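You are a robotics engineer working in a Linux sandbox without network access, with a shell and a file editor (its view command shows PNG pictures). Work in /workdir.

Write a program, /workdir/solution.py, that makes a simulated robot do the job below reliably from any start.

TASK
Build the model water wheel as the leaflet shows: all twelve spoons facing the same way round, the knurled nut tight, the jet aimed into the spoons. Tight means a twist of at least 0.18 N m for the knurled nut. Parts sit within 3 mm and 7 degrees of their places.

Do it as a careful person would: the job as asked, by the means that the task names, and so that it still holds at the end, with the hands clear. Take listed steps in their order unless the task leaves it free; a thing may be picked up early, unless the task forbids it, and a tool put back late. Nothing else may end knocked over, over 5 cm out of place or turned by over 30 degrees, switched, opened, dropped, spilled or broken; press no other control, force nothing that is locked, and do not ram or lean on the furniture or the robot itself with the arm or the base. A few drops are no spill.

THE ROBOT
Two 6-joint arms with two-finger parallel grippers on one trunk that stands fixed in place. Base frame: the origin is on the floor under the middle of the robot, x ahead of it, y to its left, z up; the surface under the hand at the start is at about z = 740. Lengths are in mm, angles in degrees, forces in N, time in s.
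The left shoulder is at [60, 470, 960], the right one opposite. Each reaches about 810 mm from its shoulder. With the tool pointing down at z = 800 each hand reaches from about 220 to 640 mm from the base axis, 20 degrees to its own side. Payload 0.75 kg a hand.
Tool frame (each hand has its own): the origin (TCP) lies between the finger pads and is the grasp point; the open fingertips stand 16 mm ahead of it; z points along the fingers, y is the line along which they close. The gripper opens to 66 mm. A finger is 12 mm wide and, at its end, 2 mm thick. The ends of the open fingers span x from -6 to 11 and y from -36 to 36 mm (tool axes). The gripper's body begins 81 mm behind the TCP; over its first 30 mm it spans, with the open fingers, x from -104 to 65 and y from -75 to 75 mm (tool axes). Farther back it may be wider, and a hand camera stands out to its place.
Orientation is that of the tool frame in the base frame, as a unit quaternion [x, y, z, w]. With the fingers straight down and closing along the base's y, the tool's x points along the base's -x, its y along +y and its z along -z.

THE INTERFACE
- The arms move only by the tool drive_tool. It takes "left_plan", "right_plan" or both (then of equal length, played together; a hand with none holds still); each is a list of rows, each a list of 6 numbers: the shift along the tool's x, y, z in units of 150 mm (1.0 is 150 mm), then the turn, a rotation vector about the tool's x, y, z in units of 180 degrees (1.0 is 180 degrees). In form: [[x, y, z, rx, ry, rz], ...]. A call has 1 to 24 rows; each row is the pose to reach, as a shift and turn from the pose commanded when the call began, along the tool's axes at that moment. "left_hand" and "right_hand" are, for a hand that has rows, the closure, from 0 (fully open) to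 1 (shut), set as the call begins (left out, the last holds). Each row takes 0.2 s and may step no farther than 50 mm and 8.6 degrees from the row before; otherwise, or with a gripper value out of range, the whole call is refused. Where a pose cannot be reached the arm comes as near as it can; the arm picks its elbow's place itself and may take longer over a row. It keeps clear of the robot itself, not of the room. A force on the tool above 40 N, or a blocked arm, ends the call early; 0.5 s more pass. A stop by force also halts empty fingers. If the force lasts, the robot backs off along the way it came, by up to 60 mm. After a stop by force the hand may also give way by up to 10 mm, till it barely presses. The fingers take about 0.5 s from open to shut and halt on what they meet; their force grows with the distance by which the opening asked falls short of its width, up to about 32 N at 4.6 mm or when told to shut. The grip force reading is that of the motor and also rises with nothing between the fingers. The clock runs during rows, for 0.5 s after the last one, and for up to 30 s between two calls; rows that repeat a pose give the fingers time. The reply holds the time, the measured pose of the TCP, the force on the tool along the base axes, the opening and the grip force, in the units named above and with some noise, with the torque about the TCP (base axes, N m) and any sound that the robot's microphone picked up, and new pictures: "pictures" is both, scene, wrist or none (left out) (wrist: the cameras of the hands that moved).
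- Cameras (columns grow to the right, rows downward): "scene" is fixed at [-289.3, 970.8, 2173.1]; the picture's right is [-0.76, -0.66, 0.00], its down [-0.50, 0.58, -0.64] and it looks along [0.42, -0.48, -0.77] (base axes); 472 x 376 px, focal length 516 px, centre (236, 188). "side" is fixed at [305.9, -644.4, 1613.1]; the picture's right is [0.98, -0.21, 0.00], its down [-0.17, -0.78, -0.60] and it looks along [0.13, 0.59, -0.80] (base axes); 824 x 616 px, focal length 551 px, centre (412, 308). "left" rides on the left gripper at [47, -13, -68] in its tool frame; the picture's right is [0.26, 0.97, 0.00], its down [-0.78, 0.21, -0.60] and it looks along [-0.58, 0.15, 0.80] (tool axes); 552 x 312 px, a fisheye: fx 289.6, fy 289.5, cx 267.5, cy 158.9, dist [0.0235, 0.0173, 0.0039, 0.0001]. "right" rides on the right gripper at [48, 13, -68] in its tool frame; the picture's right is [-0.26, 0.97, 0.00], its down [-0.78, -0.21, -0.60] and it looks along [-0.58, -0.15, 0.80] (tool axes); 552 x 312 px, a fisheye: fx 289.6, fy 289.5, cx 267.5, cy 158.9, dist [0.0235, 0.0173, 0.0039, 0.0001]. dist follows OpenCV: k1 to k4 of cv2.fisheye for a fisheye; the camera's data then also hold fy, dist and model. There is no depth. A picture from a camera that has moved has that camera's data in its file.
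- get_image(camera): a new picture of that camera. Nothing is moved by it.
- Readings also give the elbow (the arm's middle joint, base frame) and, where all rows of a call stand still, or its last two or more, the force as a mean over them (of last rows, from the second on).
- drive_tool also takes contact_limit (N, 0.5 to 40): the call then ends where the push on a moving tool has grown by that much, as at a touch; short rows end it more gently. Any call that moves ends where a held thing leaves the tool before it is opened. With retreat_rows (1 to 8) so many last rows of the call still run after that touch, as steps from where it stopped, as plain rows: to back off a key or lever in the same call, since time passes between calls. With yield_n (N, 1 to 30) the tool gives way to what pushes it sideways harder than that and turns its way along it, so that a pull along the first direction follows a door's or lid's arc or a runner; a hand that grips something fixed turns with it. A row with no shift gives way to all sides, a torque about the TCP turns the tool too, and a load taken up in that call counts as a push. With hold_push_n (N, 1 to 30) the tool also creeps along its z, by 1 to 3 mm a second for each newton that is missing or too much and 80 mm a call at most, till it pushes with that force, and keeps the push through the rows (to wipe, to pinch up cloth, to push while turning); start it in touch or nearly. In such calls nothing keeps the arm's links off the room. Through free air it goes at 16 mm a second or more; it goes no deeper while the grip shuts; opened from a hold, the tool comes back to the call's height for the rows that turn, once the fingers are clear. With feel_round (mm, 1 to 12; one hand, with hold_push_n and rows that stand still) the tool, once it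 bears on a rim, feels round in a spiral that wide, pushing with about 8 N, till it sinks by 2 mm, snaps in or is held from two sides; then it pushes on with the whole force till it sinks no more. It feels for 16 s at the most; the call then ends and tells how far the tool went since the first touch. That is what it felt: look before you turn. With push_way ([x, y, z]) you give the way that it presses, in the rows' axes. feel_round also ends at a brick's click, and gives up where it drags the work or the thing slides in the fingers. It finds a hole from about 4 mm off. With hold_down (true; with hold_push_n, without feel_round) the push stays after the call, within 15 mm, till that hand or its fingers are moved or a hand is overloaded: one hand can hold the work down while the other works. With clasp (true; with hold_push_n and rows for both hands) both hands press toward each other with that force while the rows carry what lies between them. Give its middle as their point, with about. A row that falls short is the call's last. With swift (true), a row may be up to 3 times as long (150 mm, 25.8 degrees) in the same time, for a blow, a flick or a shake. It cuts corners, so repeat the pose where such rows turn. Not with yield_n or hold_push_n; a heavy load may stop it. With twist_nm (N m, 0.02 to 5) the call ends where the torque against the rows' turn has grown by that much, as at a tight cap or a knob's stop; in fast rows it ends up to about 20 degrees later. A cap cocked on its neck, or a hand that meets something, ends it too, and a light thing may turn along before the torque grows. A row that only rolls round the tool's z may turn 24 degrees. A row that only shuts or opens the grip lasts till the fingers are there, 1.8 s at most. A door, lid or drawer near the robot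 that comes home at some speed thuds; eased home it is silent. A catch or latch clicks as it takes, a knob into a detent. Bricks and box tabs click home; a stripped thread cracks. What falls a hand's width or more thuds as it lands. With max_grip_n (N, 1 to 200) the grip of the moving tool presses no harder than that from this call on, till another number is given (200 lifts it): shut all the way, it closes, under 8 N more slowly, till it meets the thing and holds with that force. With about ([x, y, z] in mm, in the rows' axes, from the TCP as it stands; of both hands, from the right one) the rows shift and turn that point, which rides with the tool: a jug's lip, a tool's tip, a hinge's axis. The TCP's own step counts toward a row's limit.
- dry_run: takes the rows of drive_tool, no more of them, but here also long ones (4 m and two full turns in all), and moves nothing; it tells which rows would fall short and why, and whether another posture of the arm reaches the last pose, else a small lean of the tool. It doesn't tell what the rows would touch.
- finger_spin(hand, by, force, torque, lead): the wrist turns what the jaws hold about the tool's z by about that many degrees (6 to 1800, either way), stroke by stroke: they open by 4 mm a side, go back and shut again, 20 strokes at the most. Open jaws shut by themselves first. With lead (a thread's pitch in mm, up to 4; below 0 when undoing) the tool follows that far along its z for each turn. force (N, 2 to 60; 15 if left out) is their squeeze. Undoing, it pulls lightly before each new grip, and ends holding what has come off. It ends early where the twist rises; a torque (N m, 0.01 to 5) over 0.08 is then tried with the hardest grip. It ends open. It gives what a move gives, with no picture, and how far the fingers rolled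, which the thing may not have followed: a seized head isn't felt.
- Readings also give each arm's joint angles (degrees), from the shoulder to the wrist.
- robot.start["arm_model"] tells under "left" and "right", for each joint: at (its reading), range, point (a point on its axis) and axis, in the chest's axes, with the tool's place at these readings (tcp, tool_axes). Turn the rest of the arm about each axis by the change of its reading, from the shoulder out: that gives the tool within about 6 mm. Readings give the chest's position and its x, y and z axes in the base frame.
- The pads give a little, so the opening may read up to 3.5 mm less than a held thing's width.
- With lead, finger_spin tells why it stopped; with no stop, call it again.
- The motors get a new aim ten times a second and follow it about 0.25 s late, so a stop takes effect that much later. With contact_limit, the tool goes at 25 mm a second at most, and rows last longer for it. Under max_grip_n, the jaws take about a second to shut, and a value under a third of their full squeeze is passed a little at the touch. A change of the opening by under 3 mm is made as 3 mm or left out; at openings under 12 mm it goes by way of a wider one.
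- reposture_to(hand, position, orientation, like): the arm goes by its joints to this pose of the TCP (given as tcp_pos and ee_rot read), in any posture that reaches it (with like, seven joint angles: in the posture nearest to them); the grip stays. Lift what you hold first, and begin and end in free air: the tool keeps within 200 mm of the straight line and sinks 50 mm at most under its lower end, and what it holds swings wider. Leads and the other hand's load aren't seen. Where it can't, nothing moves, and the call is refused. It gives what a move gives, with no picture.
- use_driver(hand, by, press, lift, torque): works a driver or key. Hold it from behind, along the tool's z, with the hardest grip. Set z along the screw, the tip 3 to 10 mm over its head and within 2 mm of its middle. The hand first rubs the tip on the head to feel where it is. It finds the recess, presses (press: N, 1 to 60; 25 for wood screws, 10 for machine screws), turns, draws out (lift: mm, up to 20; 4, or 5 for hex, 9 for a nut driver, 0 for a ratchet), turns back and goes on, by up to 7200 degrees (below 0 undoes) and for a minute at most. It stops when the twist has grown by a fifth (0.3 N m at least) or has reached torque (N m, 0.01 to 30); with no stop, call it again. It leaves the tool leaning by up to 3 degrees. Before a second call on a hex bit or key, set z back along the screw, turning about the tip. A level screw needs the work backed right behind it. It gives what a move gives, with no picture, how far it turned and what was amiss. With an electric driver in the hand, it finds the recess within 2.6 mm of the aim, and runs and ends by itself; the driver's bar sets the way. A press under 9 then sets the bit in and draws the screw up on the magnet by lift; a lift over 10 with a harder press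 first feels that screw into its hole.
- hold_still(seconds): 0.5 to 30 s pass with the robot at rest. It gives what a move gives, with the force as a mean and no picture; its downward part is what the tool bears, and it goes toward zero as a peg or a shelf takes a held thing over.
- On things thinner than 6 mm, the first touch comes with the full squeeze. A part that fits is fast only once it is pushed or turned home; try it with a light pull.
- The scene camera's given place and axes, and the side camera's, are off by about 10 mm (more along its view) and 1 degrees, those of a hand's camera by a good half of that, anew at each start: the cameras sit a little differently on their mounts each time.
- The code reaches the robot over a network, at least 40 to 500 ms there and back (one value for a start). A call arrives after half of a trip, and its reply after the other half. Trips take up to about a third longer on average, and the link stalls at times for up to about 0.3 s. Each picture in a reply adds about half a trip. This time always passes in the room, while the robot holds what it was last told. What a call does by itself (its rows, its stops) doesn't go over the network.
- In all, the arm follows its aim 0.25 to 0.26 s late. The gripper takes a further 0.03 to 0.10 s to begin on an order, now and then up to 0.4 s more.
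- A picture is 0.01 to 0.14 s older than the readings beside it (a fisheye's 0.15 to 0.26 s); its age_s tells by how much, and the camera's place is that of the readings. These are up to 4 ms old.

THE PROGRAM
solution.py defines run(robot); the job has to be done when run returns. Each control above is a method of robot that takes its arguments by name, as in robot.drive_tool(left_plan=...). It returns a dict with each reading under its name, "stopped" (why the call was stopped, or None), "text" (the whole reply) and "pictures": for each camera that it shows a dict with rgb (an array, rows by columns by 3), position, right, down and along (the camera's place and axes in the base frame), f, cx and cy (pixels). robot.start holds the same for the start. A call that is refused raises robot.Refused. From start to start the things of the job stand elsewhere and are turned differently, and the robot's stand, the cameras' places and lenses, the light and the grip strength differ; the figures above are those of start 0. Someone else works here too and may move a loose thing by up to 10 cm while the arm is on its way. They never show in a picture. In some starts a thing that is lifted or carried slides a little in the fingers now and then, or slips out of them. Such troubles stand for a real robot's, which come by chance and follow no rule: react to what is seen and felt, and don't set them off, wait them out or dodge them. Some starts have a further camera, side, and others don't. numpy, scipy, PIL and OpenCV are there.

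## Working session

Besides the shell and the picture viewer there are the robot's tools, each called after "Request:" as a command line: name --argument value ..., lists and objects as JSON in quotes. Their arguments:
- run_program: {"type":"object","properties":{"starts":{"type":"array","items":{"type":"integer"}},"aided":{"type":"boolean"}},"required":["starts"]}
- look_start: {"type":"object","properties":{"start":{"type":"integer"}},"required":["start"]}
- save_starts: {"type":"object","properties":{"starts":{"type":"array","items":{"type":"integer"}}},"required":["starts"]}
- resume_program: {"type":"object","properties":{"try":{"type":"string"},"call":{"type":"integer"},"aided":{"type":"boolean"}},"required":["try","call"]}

Start 0 reads:
clock: 0.0
left_tcp_pos: [420.4, 218.5, 979.9]
left_ee_rot: [0.001, 1.0, 0.005, -0.005]
left_contact_force: [-0.3, 0.0, 0.6]
left_ft_torque: [0.0, -0.02, -0.03]
left_finger_gap: 66.0
left_gripper_force: 0.0
left_joint angles: [34.9, 17.4, 0.0, 82.0, -0.1, 81.5, 34.9]
left_elbow: [180.0, 386.0, 1228.3]
right_tcp_pos: [280.6, -72.7, 1051.0]
right_ee_rot: [0.0, 1.0, -0.006, -0.003]
right_contact_force: [0.6, -0.3, -0.3]
right_ft_torque: [0.01, 0.02, 0.0]
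right_finger_gap: 66.0
right_gripper_force: 0.0
right_joint angles: [61.0, 20.0, 0.0, 64.4, -0.1, 96.3, 61.0]
right_elbow: [137.1, -331.1, 1220.9]
chest position: [0.2, -0.1, 960.0]
chest axes: [[1.0, -0.0002, 0.0], [0.0002, 1.0, 0.0], [0.0, 0.0, 1.0]]
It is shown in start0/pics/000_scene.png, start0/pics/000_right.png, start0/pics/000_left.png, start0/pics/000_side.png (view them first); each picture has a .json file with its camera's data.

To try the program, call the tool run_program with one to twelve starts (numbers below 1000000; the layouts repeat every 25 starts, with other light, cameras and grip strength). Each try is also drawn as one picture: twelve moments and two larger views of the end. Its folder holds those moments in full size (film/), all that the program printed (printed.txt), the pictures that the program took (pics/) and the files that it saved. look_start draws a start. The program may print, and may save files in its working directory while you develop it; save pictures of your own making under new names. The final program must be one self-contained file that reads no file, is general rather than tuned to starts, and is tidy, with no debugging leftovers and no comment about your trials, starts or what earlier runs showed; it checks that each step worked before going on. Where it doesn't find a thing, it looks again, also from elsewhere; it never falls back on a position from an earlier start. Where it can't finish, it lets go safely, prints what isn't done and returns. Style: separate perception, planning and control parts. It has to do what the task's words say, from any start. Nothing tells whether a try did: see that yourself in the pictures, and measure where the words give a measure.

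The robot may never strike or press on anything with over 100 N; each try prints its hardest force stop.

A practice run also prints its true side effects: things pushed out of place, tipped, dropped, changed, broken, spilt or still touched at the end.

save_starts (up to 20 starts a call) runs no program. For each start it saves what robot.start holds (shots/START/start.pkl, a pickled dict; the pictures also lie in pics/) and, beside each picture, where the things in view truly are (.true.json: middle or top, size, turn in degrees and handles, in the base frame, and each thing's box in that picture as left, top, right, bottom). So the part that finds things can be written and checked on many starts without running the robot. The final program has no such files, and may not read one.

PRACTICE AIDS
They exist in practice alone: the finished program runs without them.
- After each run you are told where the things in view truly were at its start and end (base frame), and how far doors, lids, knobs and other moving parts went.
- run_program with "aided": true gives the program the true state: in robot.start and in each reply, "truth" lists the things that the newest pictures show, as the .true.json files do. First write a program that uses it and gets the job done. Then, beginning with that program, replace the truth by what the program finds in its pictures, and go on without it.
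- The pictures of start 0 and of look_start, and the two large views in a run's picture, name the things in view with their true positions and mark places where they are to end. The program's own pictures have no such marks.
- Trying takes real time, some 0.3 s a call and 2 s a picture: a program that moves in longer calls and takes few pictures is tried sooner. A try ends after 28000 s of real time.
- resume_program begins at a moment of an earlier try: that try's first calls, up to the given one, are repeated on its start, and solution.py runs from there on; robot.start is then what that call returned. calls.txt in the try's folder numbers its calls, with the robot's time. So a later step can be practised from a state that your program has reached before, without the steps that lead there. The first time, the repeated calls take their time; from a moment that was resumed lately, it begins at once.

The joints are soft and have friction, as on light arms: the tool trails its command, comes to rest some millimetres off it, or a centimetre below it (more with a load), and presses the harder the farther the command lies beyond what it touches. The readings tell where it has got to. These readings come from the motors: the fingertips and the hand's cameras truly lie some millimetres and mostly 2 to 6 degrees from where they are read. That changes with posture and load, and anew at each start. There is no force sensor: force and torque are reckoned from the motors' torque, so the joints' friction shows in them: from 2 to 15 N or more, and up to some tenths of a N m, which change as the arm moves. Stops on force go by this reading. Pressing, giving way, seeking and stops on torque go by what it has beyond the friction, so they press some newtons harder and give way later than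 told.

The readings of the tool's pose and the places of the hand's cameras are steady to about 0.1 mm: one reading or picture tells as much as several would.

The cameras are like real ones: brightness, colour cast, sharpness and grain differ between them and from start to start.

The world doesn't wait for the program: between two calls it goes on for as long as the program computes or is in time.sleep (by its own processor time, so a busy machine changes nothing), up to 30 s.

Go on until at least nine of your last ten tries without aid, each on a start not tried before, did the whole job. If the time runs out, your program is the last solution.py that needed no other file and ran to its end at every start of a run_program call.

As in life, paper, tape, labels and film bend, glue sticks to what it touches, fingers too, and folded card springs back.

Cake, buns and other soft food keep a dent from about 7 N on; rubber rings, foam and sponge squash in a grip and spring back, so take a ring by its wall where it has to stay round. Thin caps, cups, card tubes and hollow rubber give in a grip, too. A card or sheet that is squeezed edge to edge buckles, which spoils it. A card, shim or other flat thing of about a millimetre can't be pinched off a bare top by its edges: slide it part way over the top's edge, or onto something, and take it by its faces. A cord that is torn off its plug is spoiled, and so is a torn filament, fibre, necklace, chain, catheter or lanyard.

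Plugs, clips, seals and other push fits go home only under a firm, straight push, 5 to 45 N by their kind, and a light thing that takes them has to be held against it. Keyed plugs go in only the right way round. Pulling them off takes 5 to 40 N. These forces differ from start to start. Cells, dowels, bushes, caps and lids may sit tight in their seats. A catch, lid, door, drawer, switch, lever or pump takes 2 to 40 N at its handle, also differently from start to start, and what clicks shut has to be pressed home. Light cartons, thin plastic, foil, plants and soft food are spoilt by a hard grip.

```bash
cd /workdir; ls -laR . | head -50; for f in start0/pics/*.json; do echo $f; cat $f; echo; done; nproc; free -g; python3 -V; pip list 2>/dev/null
```

```text
.:
total 16
drwxr-xr-x  4 agent agent 4096 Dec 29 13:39 .
drwxr-xr-x 22 root  root  4096 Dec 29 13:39 ..
drwxr-xr-x  2 agent agent 4096 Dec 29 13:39 pics
drwxr-xr-x  3 agent agent 4096 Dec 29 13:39 start0

./pics:
total 8
drwxr-xr-x 2 agent agent 4096 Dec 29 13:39 .
drwxr-xr-x 4 agent agent 4096 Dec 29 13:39 ..

./start0:
total 12
drwxr-xr-x 3 agent agent 4096 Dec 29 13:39 .
drwxr-xr-x 4 agent agent 4096 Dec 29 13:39 ..
drwxr-xr-x 2 agent agent 4096 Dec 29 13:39 pics

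./start0/pics:
total 1624
drwxr-xr-x 2 agent agent   4096 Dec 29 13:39 .
drwxr-xr-x 3 agent agent   4096 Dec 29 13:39 ..
-rw-r--r-- 1 agent agent    270 Jan  1  1970 000_left.json
-rw-r--r-- 1 agent agent 251848 Jan  1  1970 000_left.png
-rw-r--r-- 1 agent agent    272 Jan  1  1970 000_right.json
-rw-r--r-- 1 agent agent 236678 Jan  1  1970 000_right.png
-rw-r--r-- 1 agent agent    194 Jan  1  1970 000_scene.json
-rw-r--r-- 1 agent agent 320596 Jan  1  1970 000_scene.png
-rw-r--r-- 1 agent agent    196 Jan  1  1970 000_side.json
-rw-r--r-- 1 agent agent 821110 Jan  1  1970 000_side.png
start0/pics/000_left.json
{"position": [374.3, 205.2, 1047.8], "right": [-0.2553, 0.9668, 0.0124], "down": [0.7824, 0.1991, 0.5901], "along": [0.568, 0.1604, -0.8072], "f": 289.6, "cx": 267.5, "cy": 158.9, "fy": 289.5, "dist": [0.0235, 0.0173, 0.0039, 0.0001], "model": "fisheye", "age_s": 0.178}
start0/pics/000_right.json
{"position": [233.0, -58.8, 1119.6], "right": [0.2562, 0.9666, -0.0122], "down": [0.7783, -0.1987, 0.5957], "along": [0.5734, -0.162, -0.8031], "f": 289.6, "cx": 267.5, "cy": 158.9, "fy": 289.5, "dist": [0.0235, 0.0173, 0.0039, 0.0001], "model": "fisheye", "age_s": 0.214}
start0/pics/000_scene.json
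{"position": [-289.3, 970.8, 2173.1], "right": [-0.755, -0.6558, 0.0], "down": [-0.5049, 0.5813, -0.638], "along": [0.4184, -0.4817, -0.77], "f": 516.5, "cx": 236.0, "cy": 188.0, "age_s": 0.113}
start0/pics/000_side.json
{"position": [305.9, -644.4, 1613.1], "right": [0.9778, -0.2096, 0.0], "down": [-0.1673, -0.7805, -0.6024], "along": [0.1263, 0.589, -0.7982], "f": 550.7, "cx": 412.0, "cy": 308.0, "age_s": 0.093}
2
               total        used        free      shared  buff/cache   available
Mem:               3           0           3           0           0           3
Swap:              0           0           0
Python 3.13.15
```

View /workdir/start0/pics/000_scene.png

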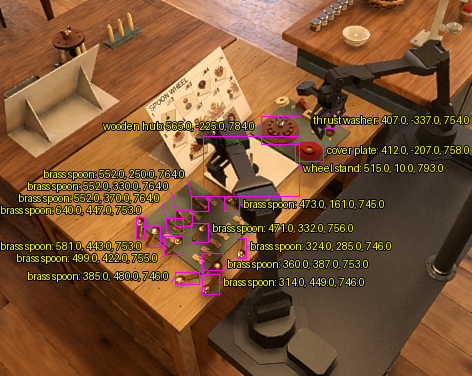

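View /workdir/start0/pics/000_side.png

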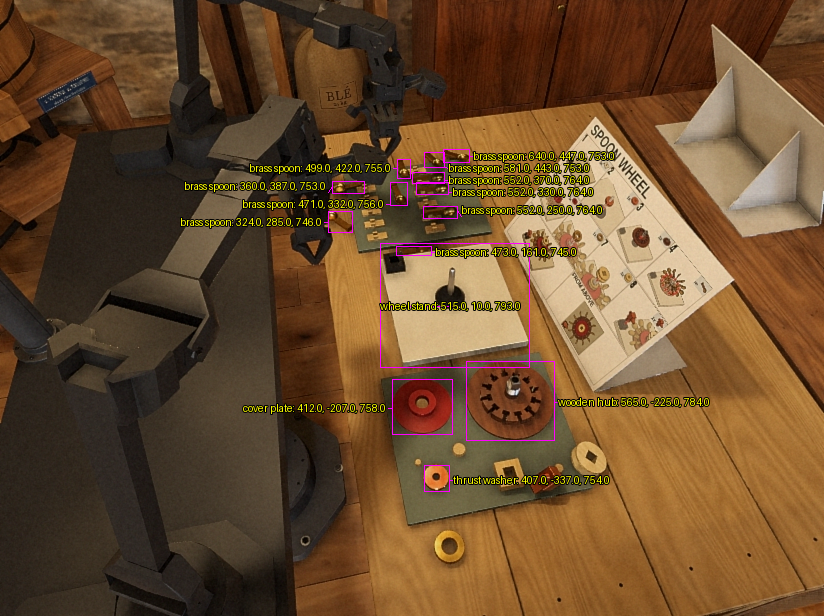

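View /workdir/start0/pics/000_left.png

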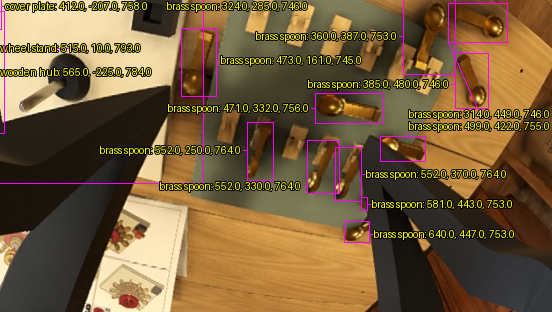

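View /workdir/start0/pics/000_right.png

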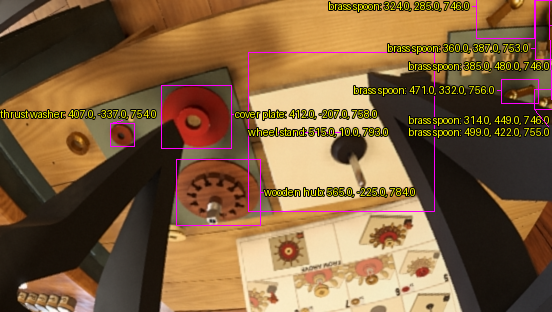

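Request:
save_starts --starts '[0,1,2,3,4,5,6,7,8,9,10,11,12,13,14,15,16,17,18,19]'

```text
shots/0: start.pkl, pics/000_scene.true.json, pics/000_right.true.json, pics/000_left.true.json, pics/000_side.true.json
shots/1: start.pkl, pics/000_scene.true.json, pics/000_right.true.json, pics/000_left.true.json, pics/000_side.true.json
shots/2: start.pkl, pics/000_scene.true.json, pics/000_right.true.json, pics/000_left.true.json, pics/000_side.true.json
shots/3: start.pkl, pics/000_scene.true.json, pics/000_right.true.json, pics/000_left.true.json, pics/000_side.true.json
shots/4: start.pkl, pics/000_scene.true.json, pics/000_right.true.json, pics/000_left.true.json, pics/000_side.true.json
shots/5: start.pkl, pics/000_scene.true.json, pics/000_right.true.json, pics/000_left.true.json, pics/000_side.true.json
shots/6: start.pkl, pics/000_scene.true.json, pics/000_right.true.json, pics/000_left.true.json, pics/000_side.true.json
shots/7: start.pkl, pics/000_scene.true.json, pics/000_right.true.json, pics/000_left.true.json, pics/000_side.true.json
shots/8: start.pkl, pics/000_scene.true.json, pics/000_right.true.json, pics/000_left.true.json, pics/000_side.true.json
shots/9: start.pkl, pics/000_scene.true.json, pics/000_right.true.json, pics/000_left.true.json, pics/000_side.true.json
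shots/10: start.pkl, pics/000_scene.true.json, pics/000_right.true.json, pics/000_left.true.json, pics/000_side.true.json
shots/11: start.pkl, pics/000_scene.true.json, pics/000_right.true.json, pics/000_left.true.json, pics/000_side.true.json
shots/12: start.pkl, pics/000_scene.true.json, pics/000_right.true.json, pics/000_left.true.json, pics/000_side.true.json
shots/13: start.pkl, pics/000_scene.true.json, pics/000_right.true.json, pics/000_left.true.json, pics/000_side.true.json
shots/14: start.pkl, pics/000_scene.true.json, pics/000_right.true.json, pics/000_left.true.json, pics/000_side.true.json
shots/15: start.pkl, pics/000_scene.true.json, pics/000_right.true.json, pics/000_left.true.json, pics/000_side.true.json
shots/16: start.pkl, pics/000_scene.true.json, pics/000_right.true.json, pics/000_left.true.json, pics/000_side.true.json
shots/17: start.pkl, pics/000_scene.true.json, pics/000_right.true.json, pics/000_left.true.json, pics/000_side.true.json
shots/18: start.pkl, pics/000_scene.true.json, pics/000_right.true.json, pics/000_left.true.json, pics/000_side.true.json
shots/19: start.pkl, pics/000_scene.true.json, pics/000_right.true.json, pics/000_left.true.json, pics/000_side.true.json
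```

```bash
cd /workdir; ls -R shots | head -40; cat shots/0/pics/*side*.true.json; python3 -c "
import numpy, scipy, cv2, PIL; print(numpy.__version__, scipy.__version__, cv2.__version__, PIL.__version__)"; python3 -c "import torch" ; python3 -c "import sklearn"; python3 -c "import numba"; python3 -c "import matplotlib"; which gcc cc g++ clang; lscpu | head -30
```

```text
shots:
0
1
10
11
12
13
14
15
16
17
18
19
2
3
4
5
6
7
8
9

shots/0:
pics
start.pkl

shots/0/pics:
000_left.json
000_left.png
000_left.true.json
000_right.json
000_right.png
000_right.true.json
000_scene.json
000_scene.png
000_scene.true.json
000_side.json
000_side.png
000_side.true.json

{"time_s": 0.0, "things": [{"name": "wheel stand", "centre": [515.0, 10.0, 793.0], "size": [260.0, 240.0, 106.0], "yaw": -90.0, "tilt": 0, "foot_top_z": [740.0, 846.0], "box": [380, 243, 529, 367]}, {"name": "brass spoon", "centre": [385.0, 480.0, 746.0], "size": [76.0, 13.0, 28.0], "yaw": 57.0, "tilt": 90, "foot_top_z": [739.0, 753.0]}, {"name": "brass spoon", "centre": [360.0, 387.0, 753.0], "size": [76.0, 13.0, 28.0], "yaw": -176.0, "tilt": 90, "foot_top_z": [743.0, 763.0], "box": [332, 181, 364, 193]}, {"name": "brass spoon", "centre": [640.0, 447.0, 753.0], "size": [76.0, 13.0, 28.0], "yaw": -52.0, "tilt": 90, "foot_top_z": [739.0, 767.0], "box": [443, 149, 469, 162]}, {"name": "brass spoon", "centre": [473.0, 161.0, 745.0], "size": [76.0, 13.0, 28.0], "yaw": -5.0, "tilt": 90, "foot_top_z": [737.0, 753.0], "box": [396, 246, 431, 255]}, {"name": "brass spoon", "centre": [314.0, 449.0, 746.0], "size": [76.0, 13.0, 28.0], "yaw": 99.0, "tilt": 90, "foot_top_z": [739.0, 753.0]}, {"name": "brass spoon", "centre": [471.0, 332.0, 756.0], "size": [76.0, 13.0, 28.0], "yaw": -85.0, "tilt": 90, "foot_top_z": [749.0, 763.0],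 "box": [390, 182, 407, 205]}, {"name": "brass spoon", "centre": [581.0, 443.0, 753.0], "size": [76.0, 13.0, 28.0], "yaw": -76.0, "tilt": 90, "foot_top_z": [739.0, 767.0], "box": [424, 152, 444, 167]}, {"name": "brass spoon", "centre": [552.0, 370.0, 764.0], "size": [76.0, 13.0, 28.0], "yaw": 0.0, "tilt": 0, "foot_top_z": [750.0, 778.0], "box": [412, 172, 444, 183]}, {"name": "brass spoon", "centre": [552.0, 330.0, 764.0], "size": [76.0, 13.0, 28.0], "yaw": 0.0, "tilt": 0, "foot_top_z": [750.0, 778.0], "box": [416, 182, 448, 194]}, {"name": "brass spoon", "centre": [499.0, 422.0, 755.0], "size": [76.0, 13.0, 28.0], "yaw": -91.0, "tilt": 90, "foot_top_z": [744.0, 765.0], "box": [397, 159, 410, 178]}, {"name": "brass spoon", "centre": [552.0, 250.0, 764.0], "size": [76.0, 13.0, 28.0], "yaw": 0.0, "tilt": 0, "foot_top_z": [750.0, 778.0], "box": [423, 206, 457, 218]}, {"name": "brass spoon", "centre": [324.0, 285.0, 746.0], "size": [76.0, 13.0, 28.0], "yaw": 127.0, "tilt": 90, "foot_top_z": [739.0, 753.0], "box": [328, 211, 352, 232]}, {"name": "thrust washer", "centre": [407.0, -337.0, 754.0], "size": [37.0, 37.0, 8.0], "yaw": -170.0, "tilt": 0, "foot_top_z": [750.0, 758.0], "box": [424, 465, 449, 491]}, {"name": "wooden hub", "centre": [565.0, -225.0, 784.0], "size": [147.0, 147.0, 69.0], "yaw": -90.0, "tilt": 0, "foot_top_z": [750.0, 819.0], "box": [466, 361, 554, 440]}, {"name": "cover plate", "centre": [412.0, -207.0, 758.0], "size": [100.0, 100.0, 16.0], "yaw": -90.0, "tilt": 0, "foot_top_z": [750.0, 766.0], "box": [392, 379, 452, 434]}]}2.3.5 1.16.1 4.12.0 12.3.0Traceback (most recent call last):
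  File "<string>", line 1, in <module>
    import torch
ModuleNotFoundError: No module named 'torch'
Traceback (most recent call last):
  File "<string>", line 1, in <module>
    import sklearn
ModuleNotFoundError: No module named 'sklearn'
Traceback (most recent call last):
  File "<string>", line 1, in <module>
    import numba
ModuleNotFoundError: No module named 'numba'
Traceback (most recent call last):
  File "<string>", line 1, in <module>
    import matplotlib
ModuleNotFoundError: No module named 'matplotlib'
which: no gcc in (/usr/local/sbin:/usr/local/bin:/usr/sbin:/usr/bin:/sbin:/bin)
which: no cc in (/usr/local/sbin:/usr/local/bin:/usr/sbin:/usr/bin:/sbin:/bin)
which: no g++ in (/usr/local/sbin:/usr/local/bin:/usr/sbin:/usr/bin:/sbin:/bin)
which: no clang in (/usr/local/sbin:/usr/local/bin:/usr/sbin:/usr/bin:/sbin:/bin)
bash: lscpu: command not found
```

```bash
cd /workdir; cat > tools_truth.py <<'E'
import json,glob,sys,pickle
for s in range(20):
    things={}
    for f in glob.glob(f'shots/{s}/pics/*.true.json'):
        for t in json.load(open(f))['things']:
            things[(t['name'],tuple(t['centre']))]=t
    st=pickle.load(open(f'shots/{s}/start.pkl','rb'))
    print('start',s,list(st['pictures']), st['left_tcp_pos'],st['right_tcp_pos'],st['chest position'] if 'chest position' in st else '')
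    for k in sorted(things):
        t=things[k]
        print('   ',t['name'],t['centre'],t['size'],t['yaw'],t['tilt'],t['foot_top_z'],{a:b for a,b in t.items() if a not in('name','centre','size','yaw','tilt','foot_top_z','box')})
E
python3 tools_truth.py | head -120; python3 - <<'E'
import pickle
st=pickle.load(open('/workdir/shots/0/start.pkl','rb'))
for k,v in st.items():
    if k=='pictures':
        for c,p in v.items(): print(c,{a:(b if a!='rgb' else b.shape) for a,b in p.items()})
    else: print(k,repr(v))
E
```

```text
start 0 ['scene', 'right', 'left', 'side'] [420.4, 218.5, 979.9] [280.6, -72.7, 1051.0] [0.2, -0.1, 960.0]
    brass spoon [314.0, 449.0, 746.0] [76.0, 13.0, 28.0] 99.0 90 [739.0, 753.0] {}
    brass spoon [324.0, 285.0, 746.0] [76.0, 13.0, 28.0] 127.0 90 [739.0, 753.0] {}
    brass spoon [360.0, 387.0, 753.0] [76.0, 13.0, 28.0] -176.0 90 [743.0, 763.0] {}
    brass spoon [385.0, 480.0, 746.0] [76.0, 13.0, 28.0] 57.0 90 [739.0, 753.0] {}
    brass spoon [471.0, 332.0, 756.0] [76.0, 13.0, 28.0] -85.0 90 [749.0, 763.0] {}
    brass spoon [473.0, 161.0, 745.0] [76.0, 13.0, 28.0] -5.0 90 [737.0, 753.0] {}
    brass spoon [499.0, 422.0, 755.0] [76.0, 13.0, 28.0] -91.0 90 [744.0, 765.0] {}
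    brass spoon [552.0, 250.0, 764.0] [76.0, 13.0, 28.0] 0.0 0 [750.0, 778.0] {}
    brass spoon [552.0, 330.0, 764.0] [76.0, 13.0, 28.0] 0.0 0 [750.0, 778.0] {}
    brass spoon [552.0, 370.0, 764.0] [76.0, 13.0, 28.0] 0.0 0 [750.0, 778.0] {}
    brass spoon [581.0, 443.0, 753.0] [76.0, 13.0, 28.0] -76.0 90 [739.0, 767.0] {}
    brass spoon [640.0, 447.0, 753.0] [76.0, 13.0, 28.0] -52.0 90 [739.0, 767.0] {}
    cover plate [412.0, -207.0, 758.0] [100.0, 100.0, 16.0] -90.0 0 [750.0, 766.0] {}
    thrust washer [407.0, -337.0, 754.0] [37.0, 37.0, 8.0] -170.0 0 [750.0, 758.0] {}
    wheel stand [515.0, 10.0, 793.0] [260.0, 240.0, 106.0] -90.0 0 [740.0, 846.0] {}
    wooden hub [565.0, -225.0, 784.0] [147.0, 147.0, 69.0] -90.0 0 [750.0, 819.0] {}
start 1 ['scene', 'right', 'left', 'side'] [359.0, 215.6, 1038.0] [327.0, -136.2, 994.1] [-0.1, 0.1, 960.0]
    brass spoon [326.0, 281.0, 746.0] [76.0, 13.0, 28.0] 123.0 90 [739.0, 753.0] {}
    brass spoon [342.0, 158.0, 746.0] [76.0, 13.0, 28.0] 92.0 90 [739.0, 753.0] {}
    brass spoon [397.0, 399.0, 750.0] [76.0, 13.0, 28.0] -176.0 31 [734.0, 766.0] {}
    brass spoon [422.0, 240.0, 764.0] [76.0, 13.0, 28.0] 0.0 0 [750.0, 778.0] {}
    brass spoon [422.0, 280.0, 764.0] [76.0, 13.0, 28.0] 0.0 0 [750.0, 778.0] {}
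    brass spoon [422.0, 320.0, 764.0] [76.0, 13.0, 28.0] 0.0 0 [750.0, 778.0] {}
    brass spoon [442.0, 182.0, 756.0] [76.0, 13.0, 28.0] 2.0 90 [749.0, 763.0] {}
    brass spoon [460.0, 432.0, 746.0] [76.0, 13.0, 28.0] -92.0 90 [739.0, 753.0] {}
    brass spoon [524.0, 409.0, 746.0] [76.0, 13.0, 28.0] 12.0 90 [739.0, 753.0] {}
    brass spoon [546.0, 222.0, 758.0] [76.0, 13.0, 28.0] 1.0 62 [745.0, 770.0] {}
    brass spoon [552.0, 320.0, 764.0] [76.0, 13.0, 28.0] 0.0 0 [750.0, 778.0] {}
    brass spoon [612.0, 385.0, 758.0] [76.0, 13.0, 28.0] 80.0 0 [744.0, 772.0] {}
    cover plate [417.0, -278.0, 758.0] [100.0, 100.0, 16.0] -90.0 0 [750.0, 766.0] {}
    thrust washer [476.0, -421.0, 754.0] [37.0, 37.0, 8.0] 9.0 0 [750.0, 758.0] {}
    wheel stand [520.0, -23.0, 793.0] [260.0, 240.0, 106.0] 90.0 0 [740.0, 846.0] {}
    wooden hub [570.0, -295.0, 784.0] [147.0, 147.0, 69.0] -90.0 0 [750.0, 819.0] {}
start 2 ['scene', 'right', 'left', 'side'] [429.4, 263.5, 987.4] [280.3, -73.9, 1049.7] [0.0, -0.2, 960.0]
    brass spoon [277.0, 326.0, 746.0] [76.0, 13.0, 28.0] 93.0 90 [739.0, 753.0] {}
    brass spoon [281.0, 164.0, 746.0] [76.0, 13.0, 28.0] 111.0 90 [739.0, 753.0] {}
    brass spoon [354.0, 385.0, 754.0] [76.0, 13.0, 28.0] 112.0 89 [736.0, 772.0] {}
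    brass spoon [372.0, 200.0, 764.0] [76.0, 13.0, 28.0] 0.0 0 [750.0, 778.0] {}
    brass spoon [372.0, 240.0, 764.0] [76.0, 13.0, 28.0] 0.0 0 [750.0, 778.0] {}
    brass spoon [372.0, 280.0, 764.0] [76.0, 13.0, 28.0] 0.0 0 [750.0, 778.0] {}
    brass spoon [372.0, 320.0, 764.0] [76.0, 13.0, 28.0] 0.0 0 [750.0, 778.0] {}
    brass spoon [404.0, 138.0, 754.0] [76.0, 13.0, 28.0] 52.0 84 [741.0, 768.0] {}
    brass spoon [502.0, 160.0, 764.0] [76.0, 13.0, 28.0] 0.0 0 [750.0, 778.0] {}
    brass spoon [502.0, 320.0, 764.0] [76.0, 13.0, 28.0] 0.0 0 [750.0, 778.0] {}
    brass spoon [502.0, 360.0, 764.0] [76.0, 13.0, 28.0] 0.0 0 [750.0, 778.0] {}
    brass spoon [507.0, 398.0, 750.0] [76.0, 13.0, 28.0] -179.0 35 [734.0, 766.0] {}
    cover plate [355.0, -267.0, 758.0] [100.0, 100.0, 16.0] -88.0 0 [750.0, 766.0] {}
    thrust washer [310.0, -358.0, 754.0] [37.0, 37.0, 8.0] 16.0 0 [750.0, 758.0] {}
    wheel stand [465.0, -40.0, 793.0] [260.0, 240.0, 106.0] -90.0 0 [740.0, 846.0] {}
    wooden hub [508.0, -280.0, 784.0] [147.0, 147.0, 69.0] -88.0 0 [750.0, 819.0] {}
start 3 ['scene', 'right', 'left', 'side'] [366.9, 289.8, 990.1] [287.0, -41.4, 1071.7] [0.1, 0.1, 960.2]
    brass spoon [270.0, 256.0, 746.0] [76.0, 13.0, 28.0] 103.0 90 [739.0, 753.0] {}
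    brass spoon [312.0, 431.0, 746.0] [76.0, 13.0, 28.0] -61.0 90 [739.0, 753.0] {}
    brass spoon [372.0, 143.0, 756.0] [76.0, 13.0, 28.0] 39.0 66 [742.0, 770.0] {}
    brass spoon [372.0, 200.0, 764.0] [76.0, 13.0, 28.0] 0.0 0 [750.0, 778.0] {}
    brass spoon [372.0, 240.0, 764.0] [76.0, 13.0, 28.0] 0.0 0 [750.0, 778.0] {}
    brass spoon [372.0, 320.0, 764.0] [76.0, 13.0, 28.0] 0.0 0 [750.0, 778.0] {}
    brass spoon [384.0, 402.0, 746.0] [76.0, 13.0, 28.0] 172.0 90 [739.0, 753.0] {}
    brass spoon [464.0, 189.0, 759.0] [76.0, 13.0, 28.0] -18.0 44 [744.0, 774.0] {}
    brass spoon [481.0, 420.0, 746.0] [76.0, 13.0, 28.0] 11.0 90 [739.0, 753.0] {}
    brass spoon [502.0, 280.0, 764.0] [76.0, 13.0, 28.0] 0.0 0 [750.0, 778.0] {}
    brass spoon [502.0, 320.0, 764.0] [76.0, 13.0, 28.0] 0.0 0 [750.0, 778.0] {}
    brass spoon [502.0, 360.0, 764.0] [76.0, 13.0, 28.0] 0.0 0 [750.0, 778.0] {}
    cover plate [357.0, -259.0, 758.0] [100.0, 100.0, 16.0] -94.0 0 [750.0, 766.0] {}
    thrust washer [291.0, -374.0, 754.0] [37.0, 37.0, 8.0] -169.0 0 [750.0, 758.0] {}
    wheel stand [491.0, -34.0, 793.0] [260.0, 240.0, 106.0] -91.0 0 [740.0, 846.0] {}
    wooden hub [509.0, -286.0, 784.0] [147.0, 147.0, 69.0] -94.0 0 [750.0, 819.0] {}
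start 4 ['scene', 'right', 'left', 'side'] [366.9, 200.3, 1004.2] [333.8, -117.4, 1034.1] [0.1, -0.0, 960.0]
    brass spoon [234.0, 272.0, 745.0] [76.0, 13.0, 28.0] -92.0 90 [737.0, 753.0] {}
    brass spoon [302.0, 364.0, 746.0] [76.0, 13.0, 28.0] 20.0 90 [739.0, 753.0] {}
    brass spoon [315.0, 233.0, 764.0] [76.0, 13.0, 28.0] 1.0 0 [750.0, 778.0] {}
    brass spoon [316.0, 152.0, 764.0] [76.0, 13.0, 28.0] -1.0 0 [750.0, 778.0] {}
    brass spoon [366.0, 199.0, 756.0] [76.0, 13.0, 28.0] 80.0 90 [749.0, 763.0] {}
    brass spoon [368.0, 290.0, 756.0] [76.0, 13.0, 28.0] -14.0 90 [749.0, 763.0] {}
    brass spoon [393.0, 73.0, 753.0] [76.0, 13.0, 28.0] 152.0 90 [739.0, 767.0] {}
    brass spoon [446.0, 149.0, 764.0] [76.0, 13.0, 28.0] -1.0 0 [750.0, 778.0] {}
    brass spoon [447.0, 189.0, 764.0] [76.0, 13.0, 28.0] -1.0 0 [750.0, 778.0] {}
    brass spoon [449.0, 325.0, 762.0] [76.0, 13.0, 28.0] -177.0 9 [744.0, 779.0] {}
    brass spoon [465.0, 355.0, 746.0] [76.0, 13.0, 28.0] -173.0 90 [739.0, 753.0] {}
    brass spoon [511.0, 318.0, 756.0] [76.0, 13.0, 28.0] 73.0 90 [749.0, 763.0] {}
    cover plate [315.0, -311.0, 758.0] [100.0, 100.0, 16.0] -92.0 0 [750.0, 766.0] {}
    thrust washer [285.0, -509.0, 751.0] [37.0, 37.0, 8.0] -12.0 24 [739.0, 764.0] {}
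    wheel stand [415.0, -90.0, 793.0] [260.0, 240.0, 106.0] -90.0 0 [740.0, 846.0] {}
    wooden hub [468.0, -333.0, 784.0] [147.0, 147.0, 69.0] -92.0 0 [750.0, 819.0] {}
start 5 ['scene', 'right', 'left', 'side'] [324.8, 142.1, 1008.2] [332.8, -120.7, 1018.6] [-0.1, -0.1, 959.9]
    brass spoon [282.0, 261.0, 750.0] [76.0, 13.0, 28.0] -73.0 28 [734.0, 767.0] {}
    brass spoon [285.0, 111.0, 746.0] [76.0, 13.0, 28.0] 112.0 90 [739.0, 753.0] {}
    brass spoon [292.0, 379.0, 753.0] [76.0, 13.0, 28.0] -98.0 90 [739.0, 767.0] {}
    brass spoon [353.0, 305.0, 764.0] [76.0, 13.0, 28.0] 9.0 0 [750.0, 778.0] {}
    brass spoon [359.0, 266.0, 764.0] [76.0, 13.0, 28.0] 9.0 0 [750.0, 778.0] {}
    brass spoon [363.0, 389.0, 753.0] [76.0, 13.0, 28.0] -49.0 90 [739.0, 767.0] {}
    brass spoon [371.0, 187.0, 764.0] [76.0, 13.0, 28.0] 9.0 0 [750.0, 778.0] {}
    brass spoon [385.0, 115.0, 752.0] [76.0, 13.0, 28.0] -150.0 119 [733.0, 772.0] {}
    brass spoon [424.0, 175.0, 756.0] [76.0, 13.0, 28.0] 91.0 90 [749.0, 763.0] {}
    brass spoon [431.0, 398.0, 751.0] [76.0, 13.0, 28.0] 39.0 94 [737.0, 764.0] {}
    brass spoon [518.0, 203.0, 756.0] [76.0, 13.0, 28.0] -67.0 90 [749.0, 763.0] {}
    brass spoon [545.0, 405.0, 753.0] [76.0, 13.0, 28.0] -59.0 91 [739.0, 767.0] {}
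    cover plate [367.0, -278.0, 758.0] [100.0, 100.0, 16.0] -90.0 0 [750.0, 766.0] {}
    thrust washer [402.0, -491.0, 744.0] [37.0, 37.0, 8.0] -174.0 0 [740.0, 748.0] {}
    wheel stand [465.0, -40.0, 793.0] [260.0, 240.0, 106.0] -90.0 0 [740.0, 846.0] {}
    wooden hub [520.0, -295.0, 784.0] [147.0, 147.0, 69.0] -90.0 0 [750.0, 819.0] {}
start 6 ['scene', 'right', 'left', 'side'] [359.5, 297.5, 1066.4] [281.4, -70.1, 1045.6] [0.1, -0.0, 960.1]
    brass spoon [337.0, 329.0, 745.0] [76.0, 13.0, 28.0] -98.0 90 [737.0, 753.0] {}
    brass spoon [404.0, 490.0, 746.0] [76.0, 13.0, 28.0] -10.0 90 [739.0, 753.0] {}
    brass spoon [422.0, 210.0, 764.0] [76.0, 13.0, 28.0] 0.0 0 [750.0, 778.0] {}
    brass spoon [422.0, 250.0, 764.0] [76.0, 13.0, 28.0] 0.0 0 [750.0, 778.0] {}
    brass spoon [422.0, 370.0, 764.0] [76.0, 13.0, 28.0] 0.0 0 [750.0, 778.0] {}
    brass spoon [422.0, 410.0, 764.0] [76.0, 13.0, 28.0] 0.0 0 [750.0, 778.0] {}
    brass spoon [497.0, 354.0, 756.0] [76.0, 13.0, 28.0] -90.0 90 [749.0, 763.0] {}
    brass spoon [497.0, 448.0, 751.0] [76.0, 13.0, 28.0] 145.0 81 [736.0, 766.0] {}
    brass spoon [552.0, 210.0, 764.0] [76.0, 13.0, 28.0] 0.0 0 [750.0, 778.0] {}
    brass spoon [552.0, 250.0, 764.0] [76.0, 13.0, 28.0] 0.0 0 [750.0, 778.0] {}
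    brass spoon [552.0, 370.0, 764.0] [76.0, 13.0, 28.0] 0.0 0 [750.0, 778.0] {}
    brass spoon [587.0, 493.0, 746.0] [76.0, 13.0, 28.0] -2.0 90 [739.0, 753.0] {}
    cover plate [392.0, -430.0, 756.0] [100.0, 100.0, 16.0] 89.0 10 [740.0, 773.0] {}
    thrust washer [440.0, -249.0, 754.0] [37.0, 37.0, 8.0] -97.0 0 [750.0, 758.0] {}
    wheel stand [525.0, 3.0, 793.0] [260.0, 240.0, 106.0] -98.0 0 [740.0, 846.0] {}
    wooden hub [570.0, -245.0, 784.0] [147.0, 147.0, 69.0] -90.0 0 [750.0, 819.0] {}
start 7 ['scene', 'right', 'left', 'side'] [321.2, 150.4, 1033.4] [276.4, -86.9, 1072.8] [-0.1, -0.1, 960.0]
stopped None
text 'clock: 0.0\nleft_tcp_pos: [420.4, 218.5, 979.9]\nleft_ee_rot: [0.001, 1.0, 0.005, -0.005]\nleft_contact_force: [-0.3, 0.0, 0.6]\nleft_ft_torque: [0.0, -0.02, -0.03]\nleft_finger_gap: 66.0\nleft_gripper_force: 0.0\nleft_joint angles: [34.9, 17.4, 0.0, 82.0, -0.1, 81.5, 34.9]\nleft_elbow: [180.0, 386.0, 1228.3]\nright_tcp_pos: [280.6, -72.7, 1051.0]\nright_ee_rot: [0.0, 1.0, -0.006, -0.003]\nright_contact_force: [0.6, -0.3, -0.3]\nright_ft_torque: [0.01, 0.02, 0.0]\nright_finger_gap: 66.0\nright_gripper_force: 0.0\nright_joint angles: [61.0, 20.0, 0.0, 64.4, -0.1, 96.3, 61.0]\nright_elbow: [137.1, -331.1, 1220.9]\nchest position: [0.2, -0.1, 960.0]\nchest axes: [[1.0, -0.0002, 0.0], [0.0002, 1.0, 0.0], [0.0, 0.0, 1.0]]'
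clock 0.0
left_tcp_pos [420.4, 218.5, 979.9]
left_ee_rot [0.001, 1.0, 0.005, -0.005]
left_contact_force [-0.3, 0.0, 0.6]
left_ft_torque [0.0, -0.02, -0.03]
left_finger_gap 66.0
left_gripper_force 0.0
left_joint angles [34.9, 17.4, 0.0, 82.0, -0.1, 81.5, 34.9]
left_elbow [180.0, 386.0, 1228.3]
right_tcp_pos [280.6, -72.7, 1051.0]
right_ee_rot [0.0, 1.0, -0.006, -0.003]
right_contact_force [0.6, -0.3, -0.3]
right_ft_torque [0.01, 0.02, 0.0]
right_finger_gap 66.0
right_gripper_force 0.0
right_joint angles [61.0, 20.0, 0.0, 64.4, -0.1, 96.3, 61.0]
right_elbow [137.1, -331.1, 1220.9]
chest position [0.2, -0.1, 960.0]
chest axes [[1.0, -0.0002, 0.0], [0.0002, 1.0, 0.0], [0.0, 0.0, 1.0]]
scene {'position': array([-289.3,  970.8, 2173.1]), 'right': array([-0.755 , -0.6558,  0.    ]), 'down': array([-0.5049,  0.5813, -0.638 ]), 'along': array([ 0.4184, -0.4817, -0.77  ]), 'f': 516.5, 'cx': 236.0, 'cy': 188.0, 'age_s': 0.113, 'rgb': (376, 472, 3)}
right {'position': array([ 233. ,  -58.8, 1119.6]), 'right': array([ 0.2562,  0.9666, -0.0122]), 'down': array([ 0.7783, -0.1987,  0.5957]), 'along': array([ 0.5734, -0.162 , -0.8031]), 'f': 289.6, 'cx': 267.5, 'cy': 158.9, 'fy': 289.5, 'dist': array([0.0235, 0.0173, 0.0039, 0.0001]), 'model': 'fisheye', 'age_s': 0.214, 'rgb': (312, 552, 3)}
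left {'position': array([ 374.3,  205.2, 1047.8]), 'right': array([-0.2553,  0.9668,  0.0124]), 'down': array([0.7824, 0.1991, 0.5901]), 'along': array([ 0.568 ,  0.1604, -0.8072]), 'f': 289.6, 'cx': 267.5, 'cy': 158.9, 'fy': 289.5, 'dist': array([0.0235, 0.0173, 0.0039, 0.0001]), 'model': 'fisheye', 'age_s': 0.178, 'rgb': (312, 552, 3)}
side {'position': array([ 305.9, -644.4, 1613.1]), 'right': array([ 0.9778, -0.2096,  0.    ]), 'down': array([-0.1673, -0.7805, -0.6024]), 'along': array([ 0.1263,  0.589 , -0.7982]), 'f': 550.7, 'cx': 412.0, 'cy': 308.0, 'age_s': 0.093, 'rgb': (616, 824, 3)}
arm_model {'left': {'at': [34.94, 17.39, 0.0, 81.97, -0.07, 81.52, 34.86], 'range': [[-175.0, 175.0], [-104.0, 70.0], [0.0, 0.0], [2.0, 178.0], [-175.0, 175.0], [-105.0, 126.0], [-175.0, 175.0]], 'point': [[60.0, 470.0, -48.0], [60.0, 470.0, 0.0], [60.0, 470.0, 0.0], [180.1, 386.1, 268.5], [341.8, 273.1, 236.0], [422.7, 216.5, 219.7], [421.5, 217.6, 115.0]], 'axis': [[0.0, 0.0, -1.0], [0.5728, 0.8197, 0.0], [0.0, 0.0, 0.0], [0.5728, 0.8197, 0.0], [-0.8088, 0.5652, 0.1627], [0.573, 0.8196, 0.0012], [0.0119, -0.0098, 0.9999]], 'slides': [False, False, False, False, False, False, False], 'tcp': [420.4, 218.5, 20.0], 'tool_axes': [[-0.9999, 0.0009, 0.0111], [0.001, 1.0, 0.0098], [-0.0111, 0.0098, -0.9999]]}, 'right': {'at': [61.01, 20.04, 0.0, 64.36, -0.06, 96.32, 60.99], 'range': [[-175.0, 175.0], [-104.0, 70.0], [0.0, 0.0], [2.0, 178.0], [-175.0, 175.0], [-105.0, 126.0], [-175.0, 175.0]], 'point': [[60.0, -470.0, -48.1], [60.0, -470.0, 0.0], [60.0, -470.0, 0.0], [136.9, -331.1, 261.4], [233.4, -157.0, 280.9], [281.7, -70.0, 290.7], [281.1, -71.2, 186.0]], 'axis': [[0.0, 0.0, 1.0], [-0.8747, 0.4847, 0.0], [0.0, 0.0, 0.0], [-0.8747, 0.4847, 0.0], [0.4824, 0.8705, 0.0976], [-0.8746, 0.4848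, -0.001], [-0.0052, -0.0115, -0.9999]], 'slides': [False, False, False, False, False, False, False], 'tcp': [280.7, -72.3, 91.0], 'tool_axes': [[-1.0, 0.0006, 0.0044], [0.0006, 0.9999, -0.0115], [-0.0044, -0.0115, -0.9999]]}}Traceback (most recent call last):
  File "/workdir/tools_truth.py", line 8, in <module>
    print('start',s,list(st['pictures']), st['left_tcp_pos'],st['right_tcp_pos'],st['chest position'] if 'chest position' in st else '')
    ~~~~~^^^^^^^^^^^^^^^^^^^^^^^^^^^^^^^^^^^^^^^^^^^^^^^^^^^^^^^^^^^^^^^^^^^^^^^^^^^^^^^^^^^^^^^^^^^^^^^^^^^^^^^^^^^^^^^^^^^^^^^^^^^^^^^
BrokenPipeError: [Errno 32] Broken pipe
```

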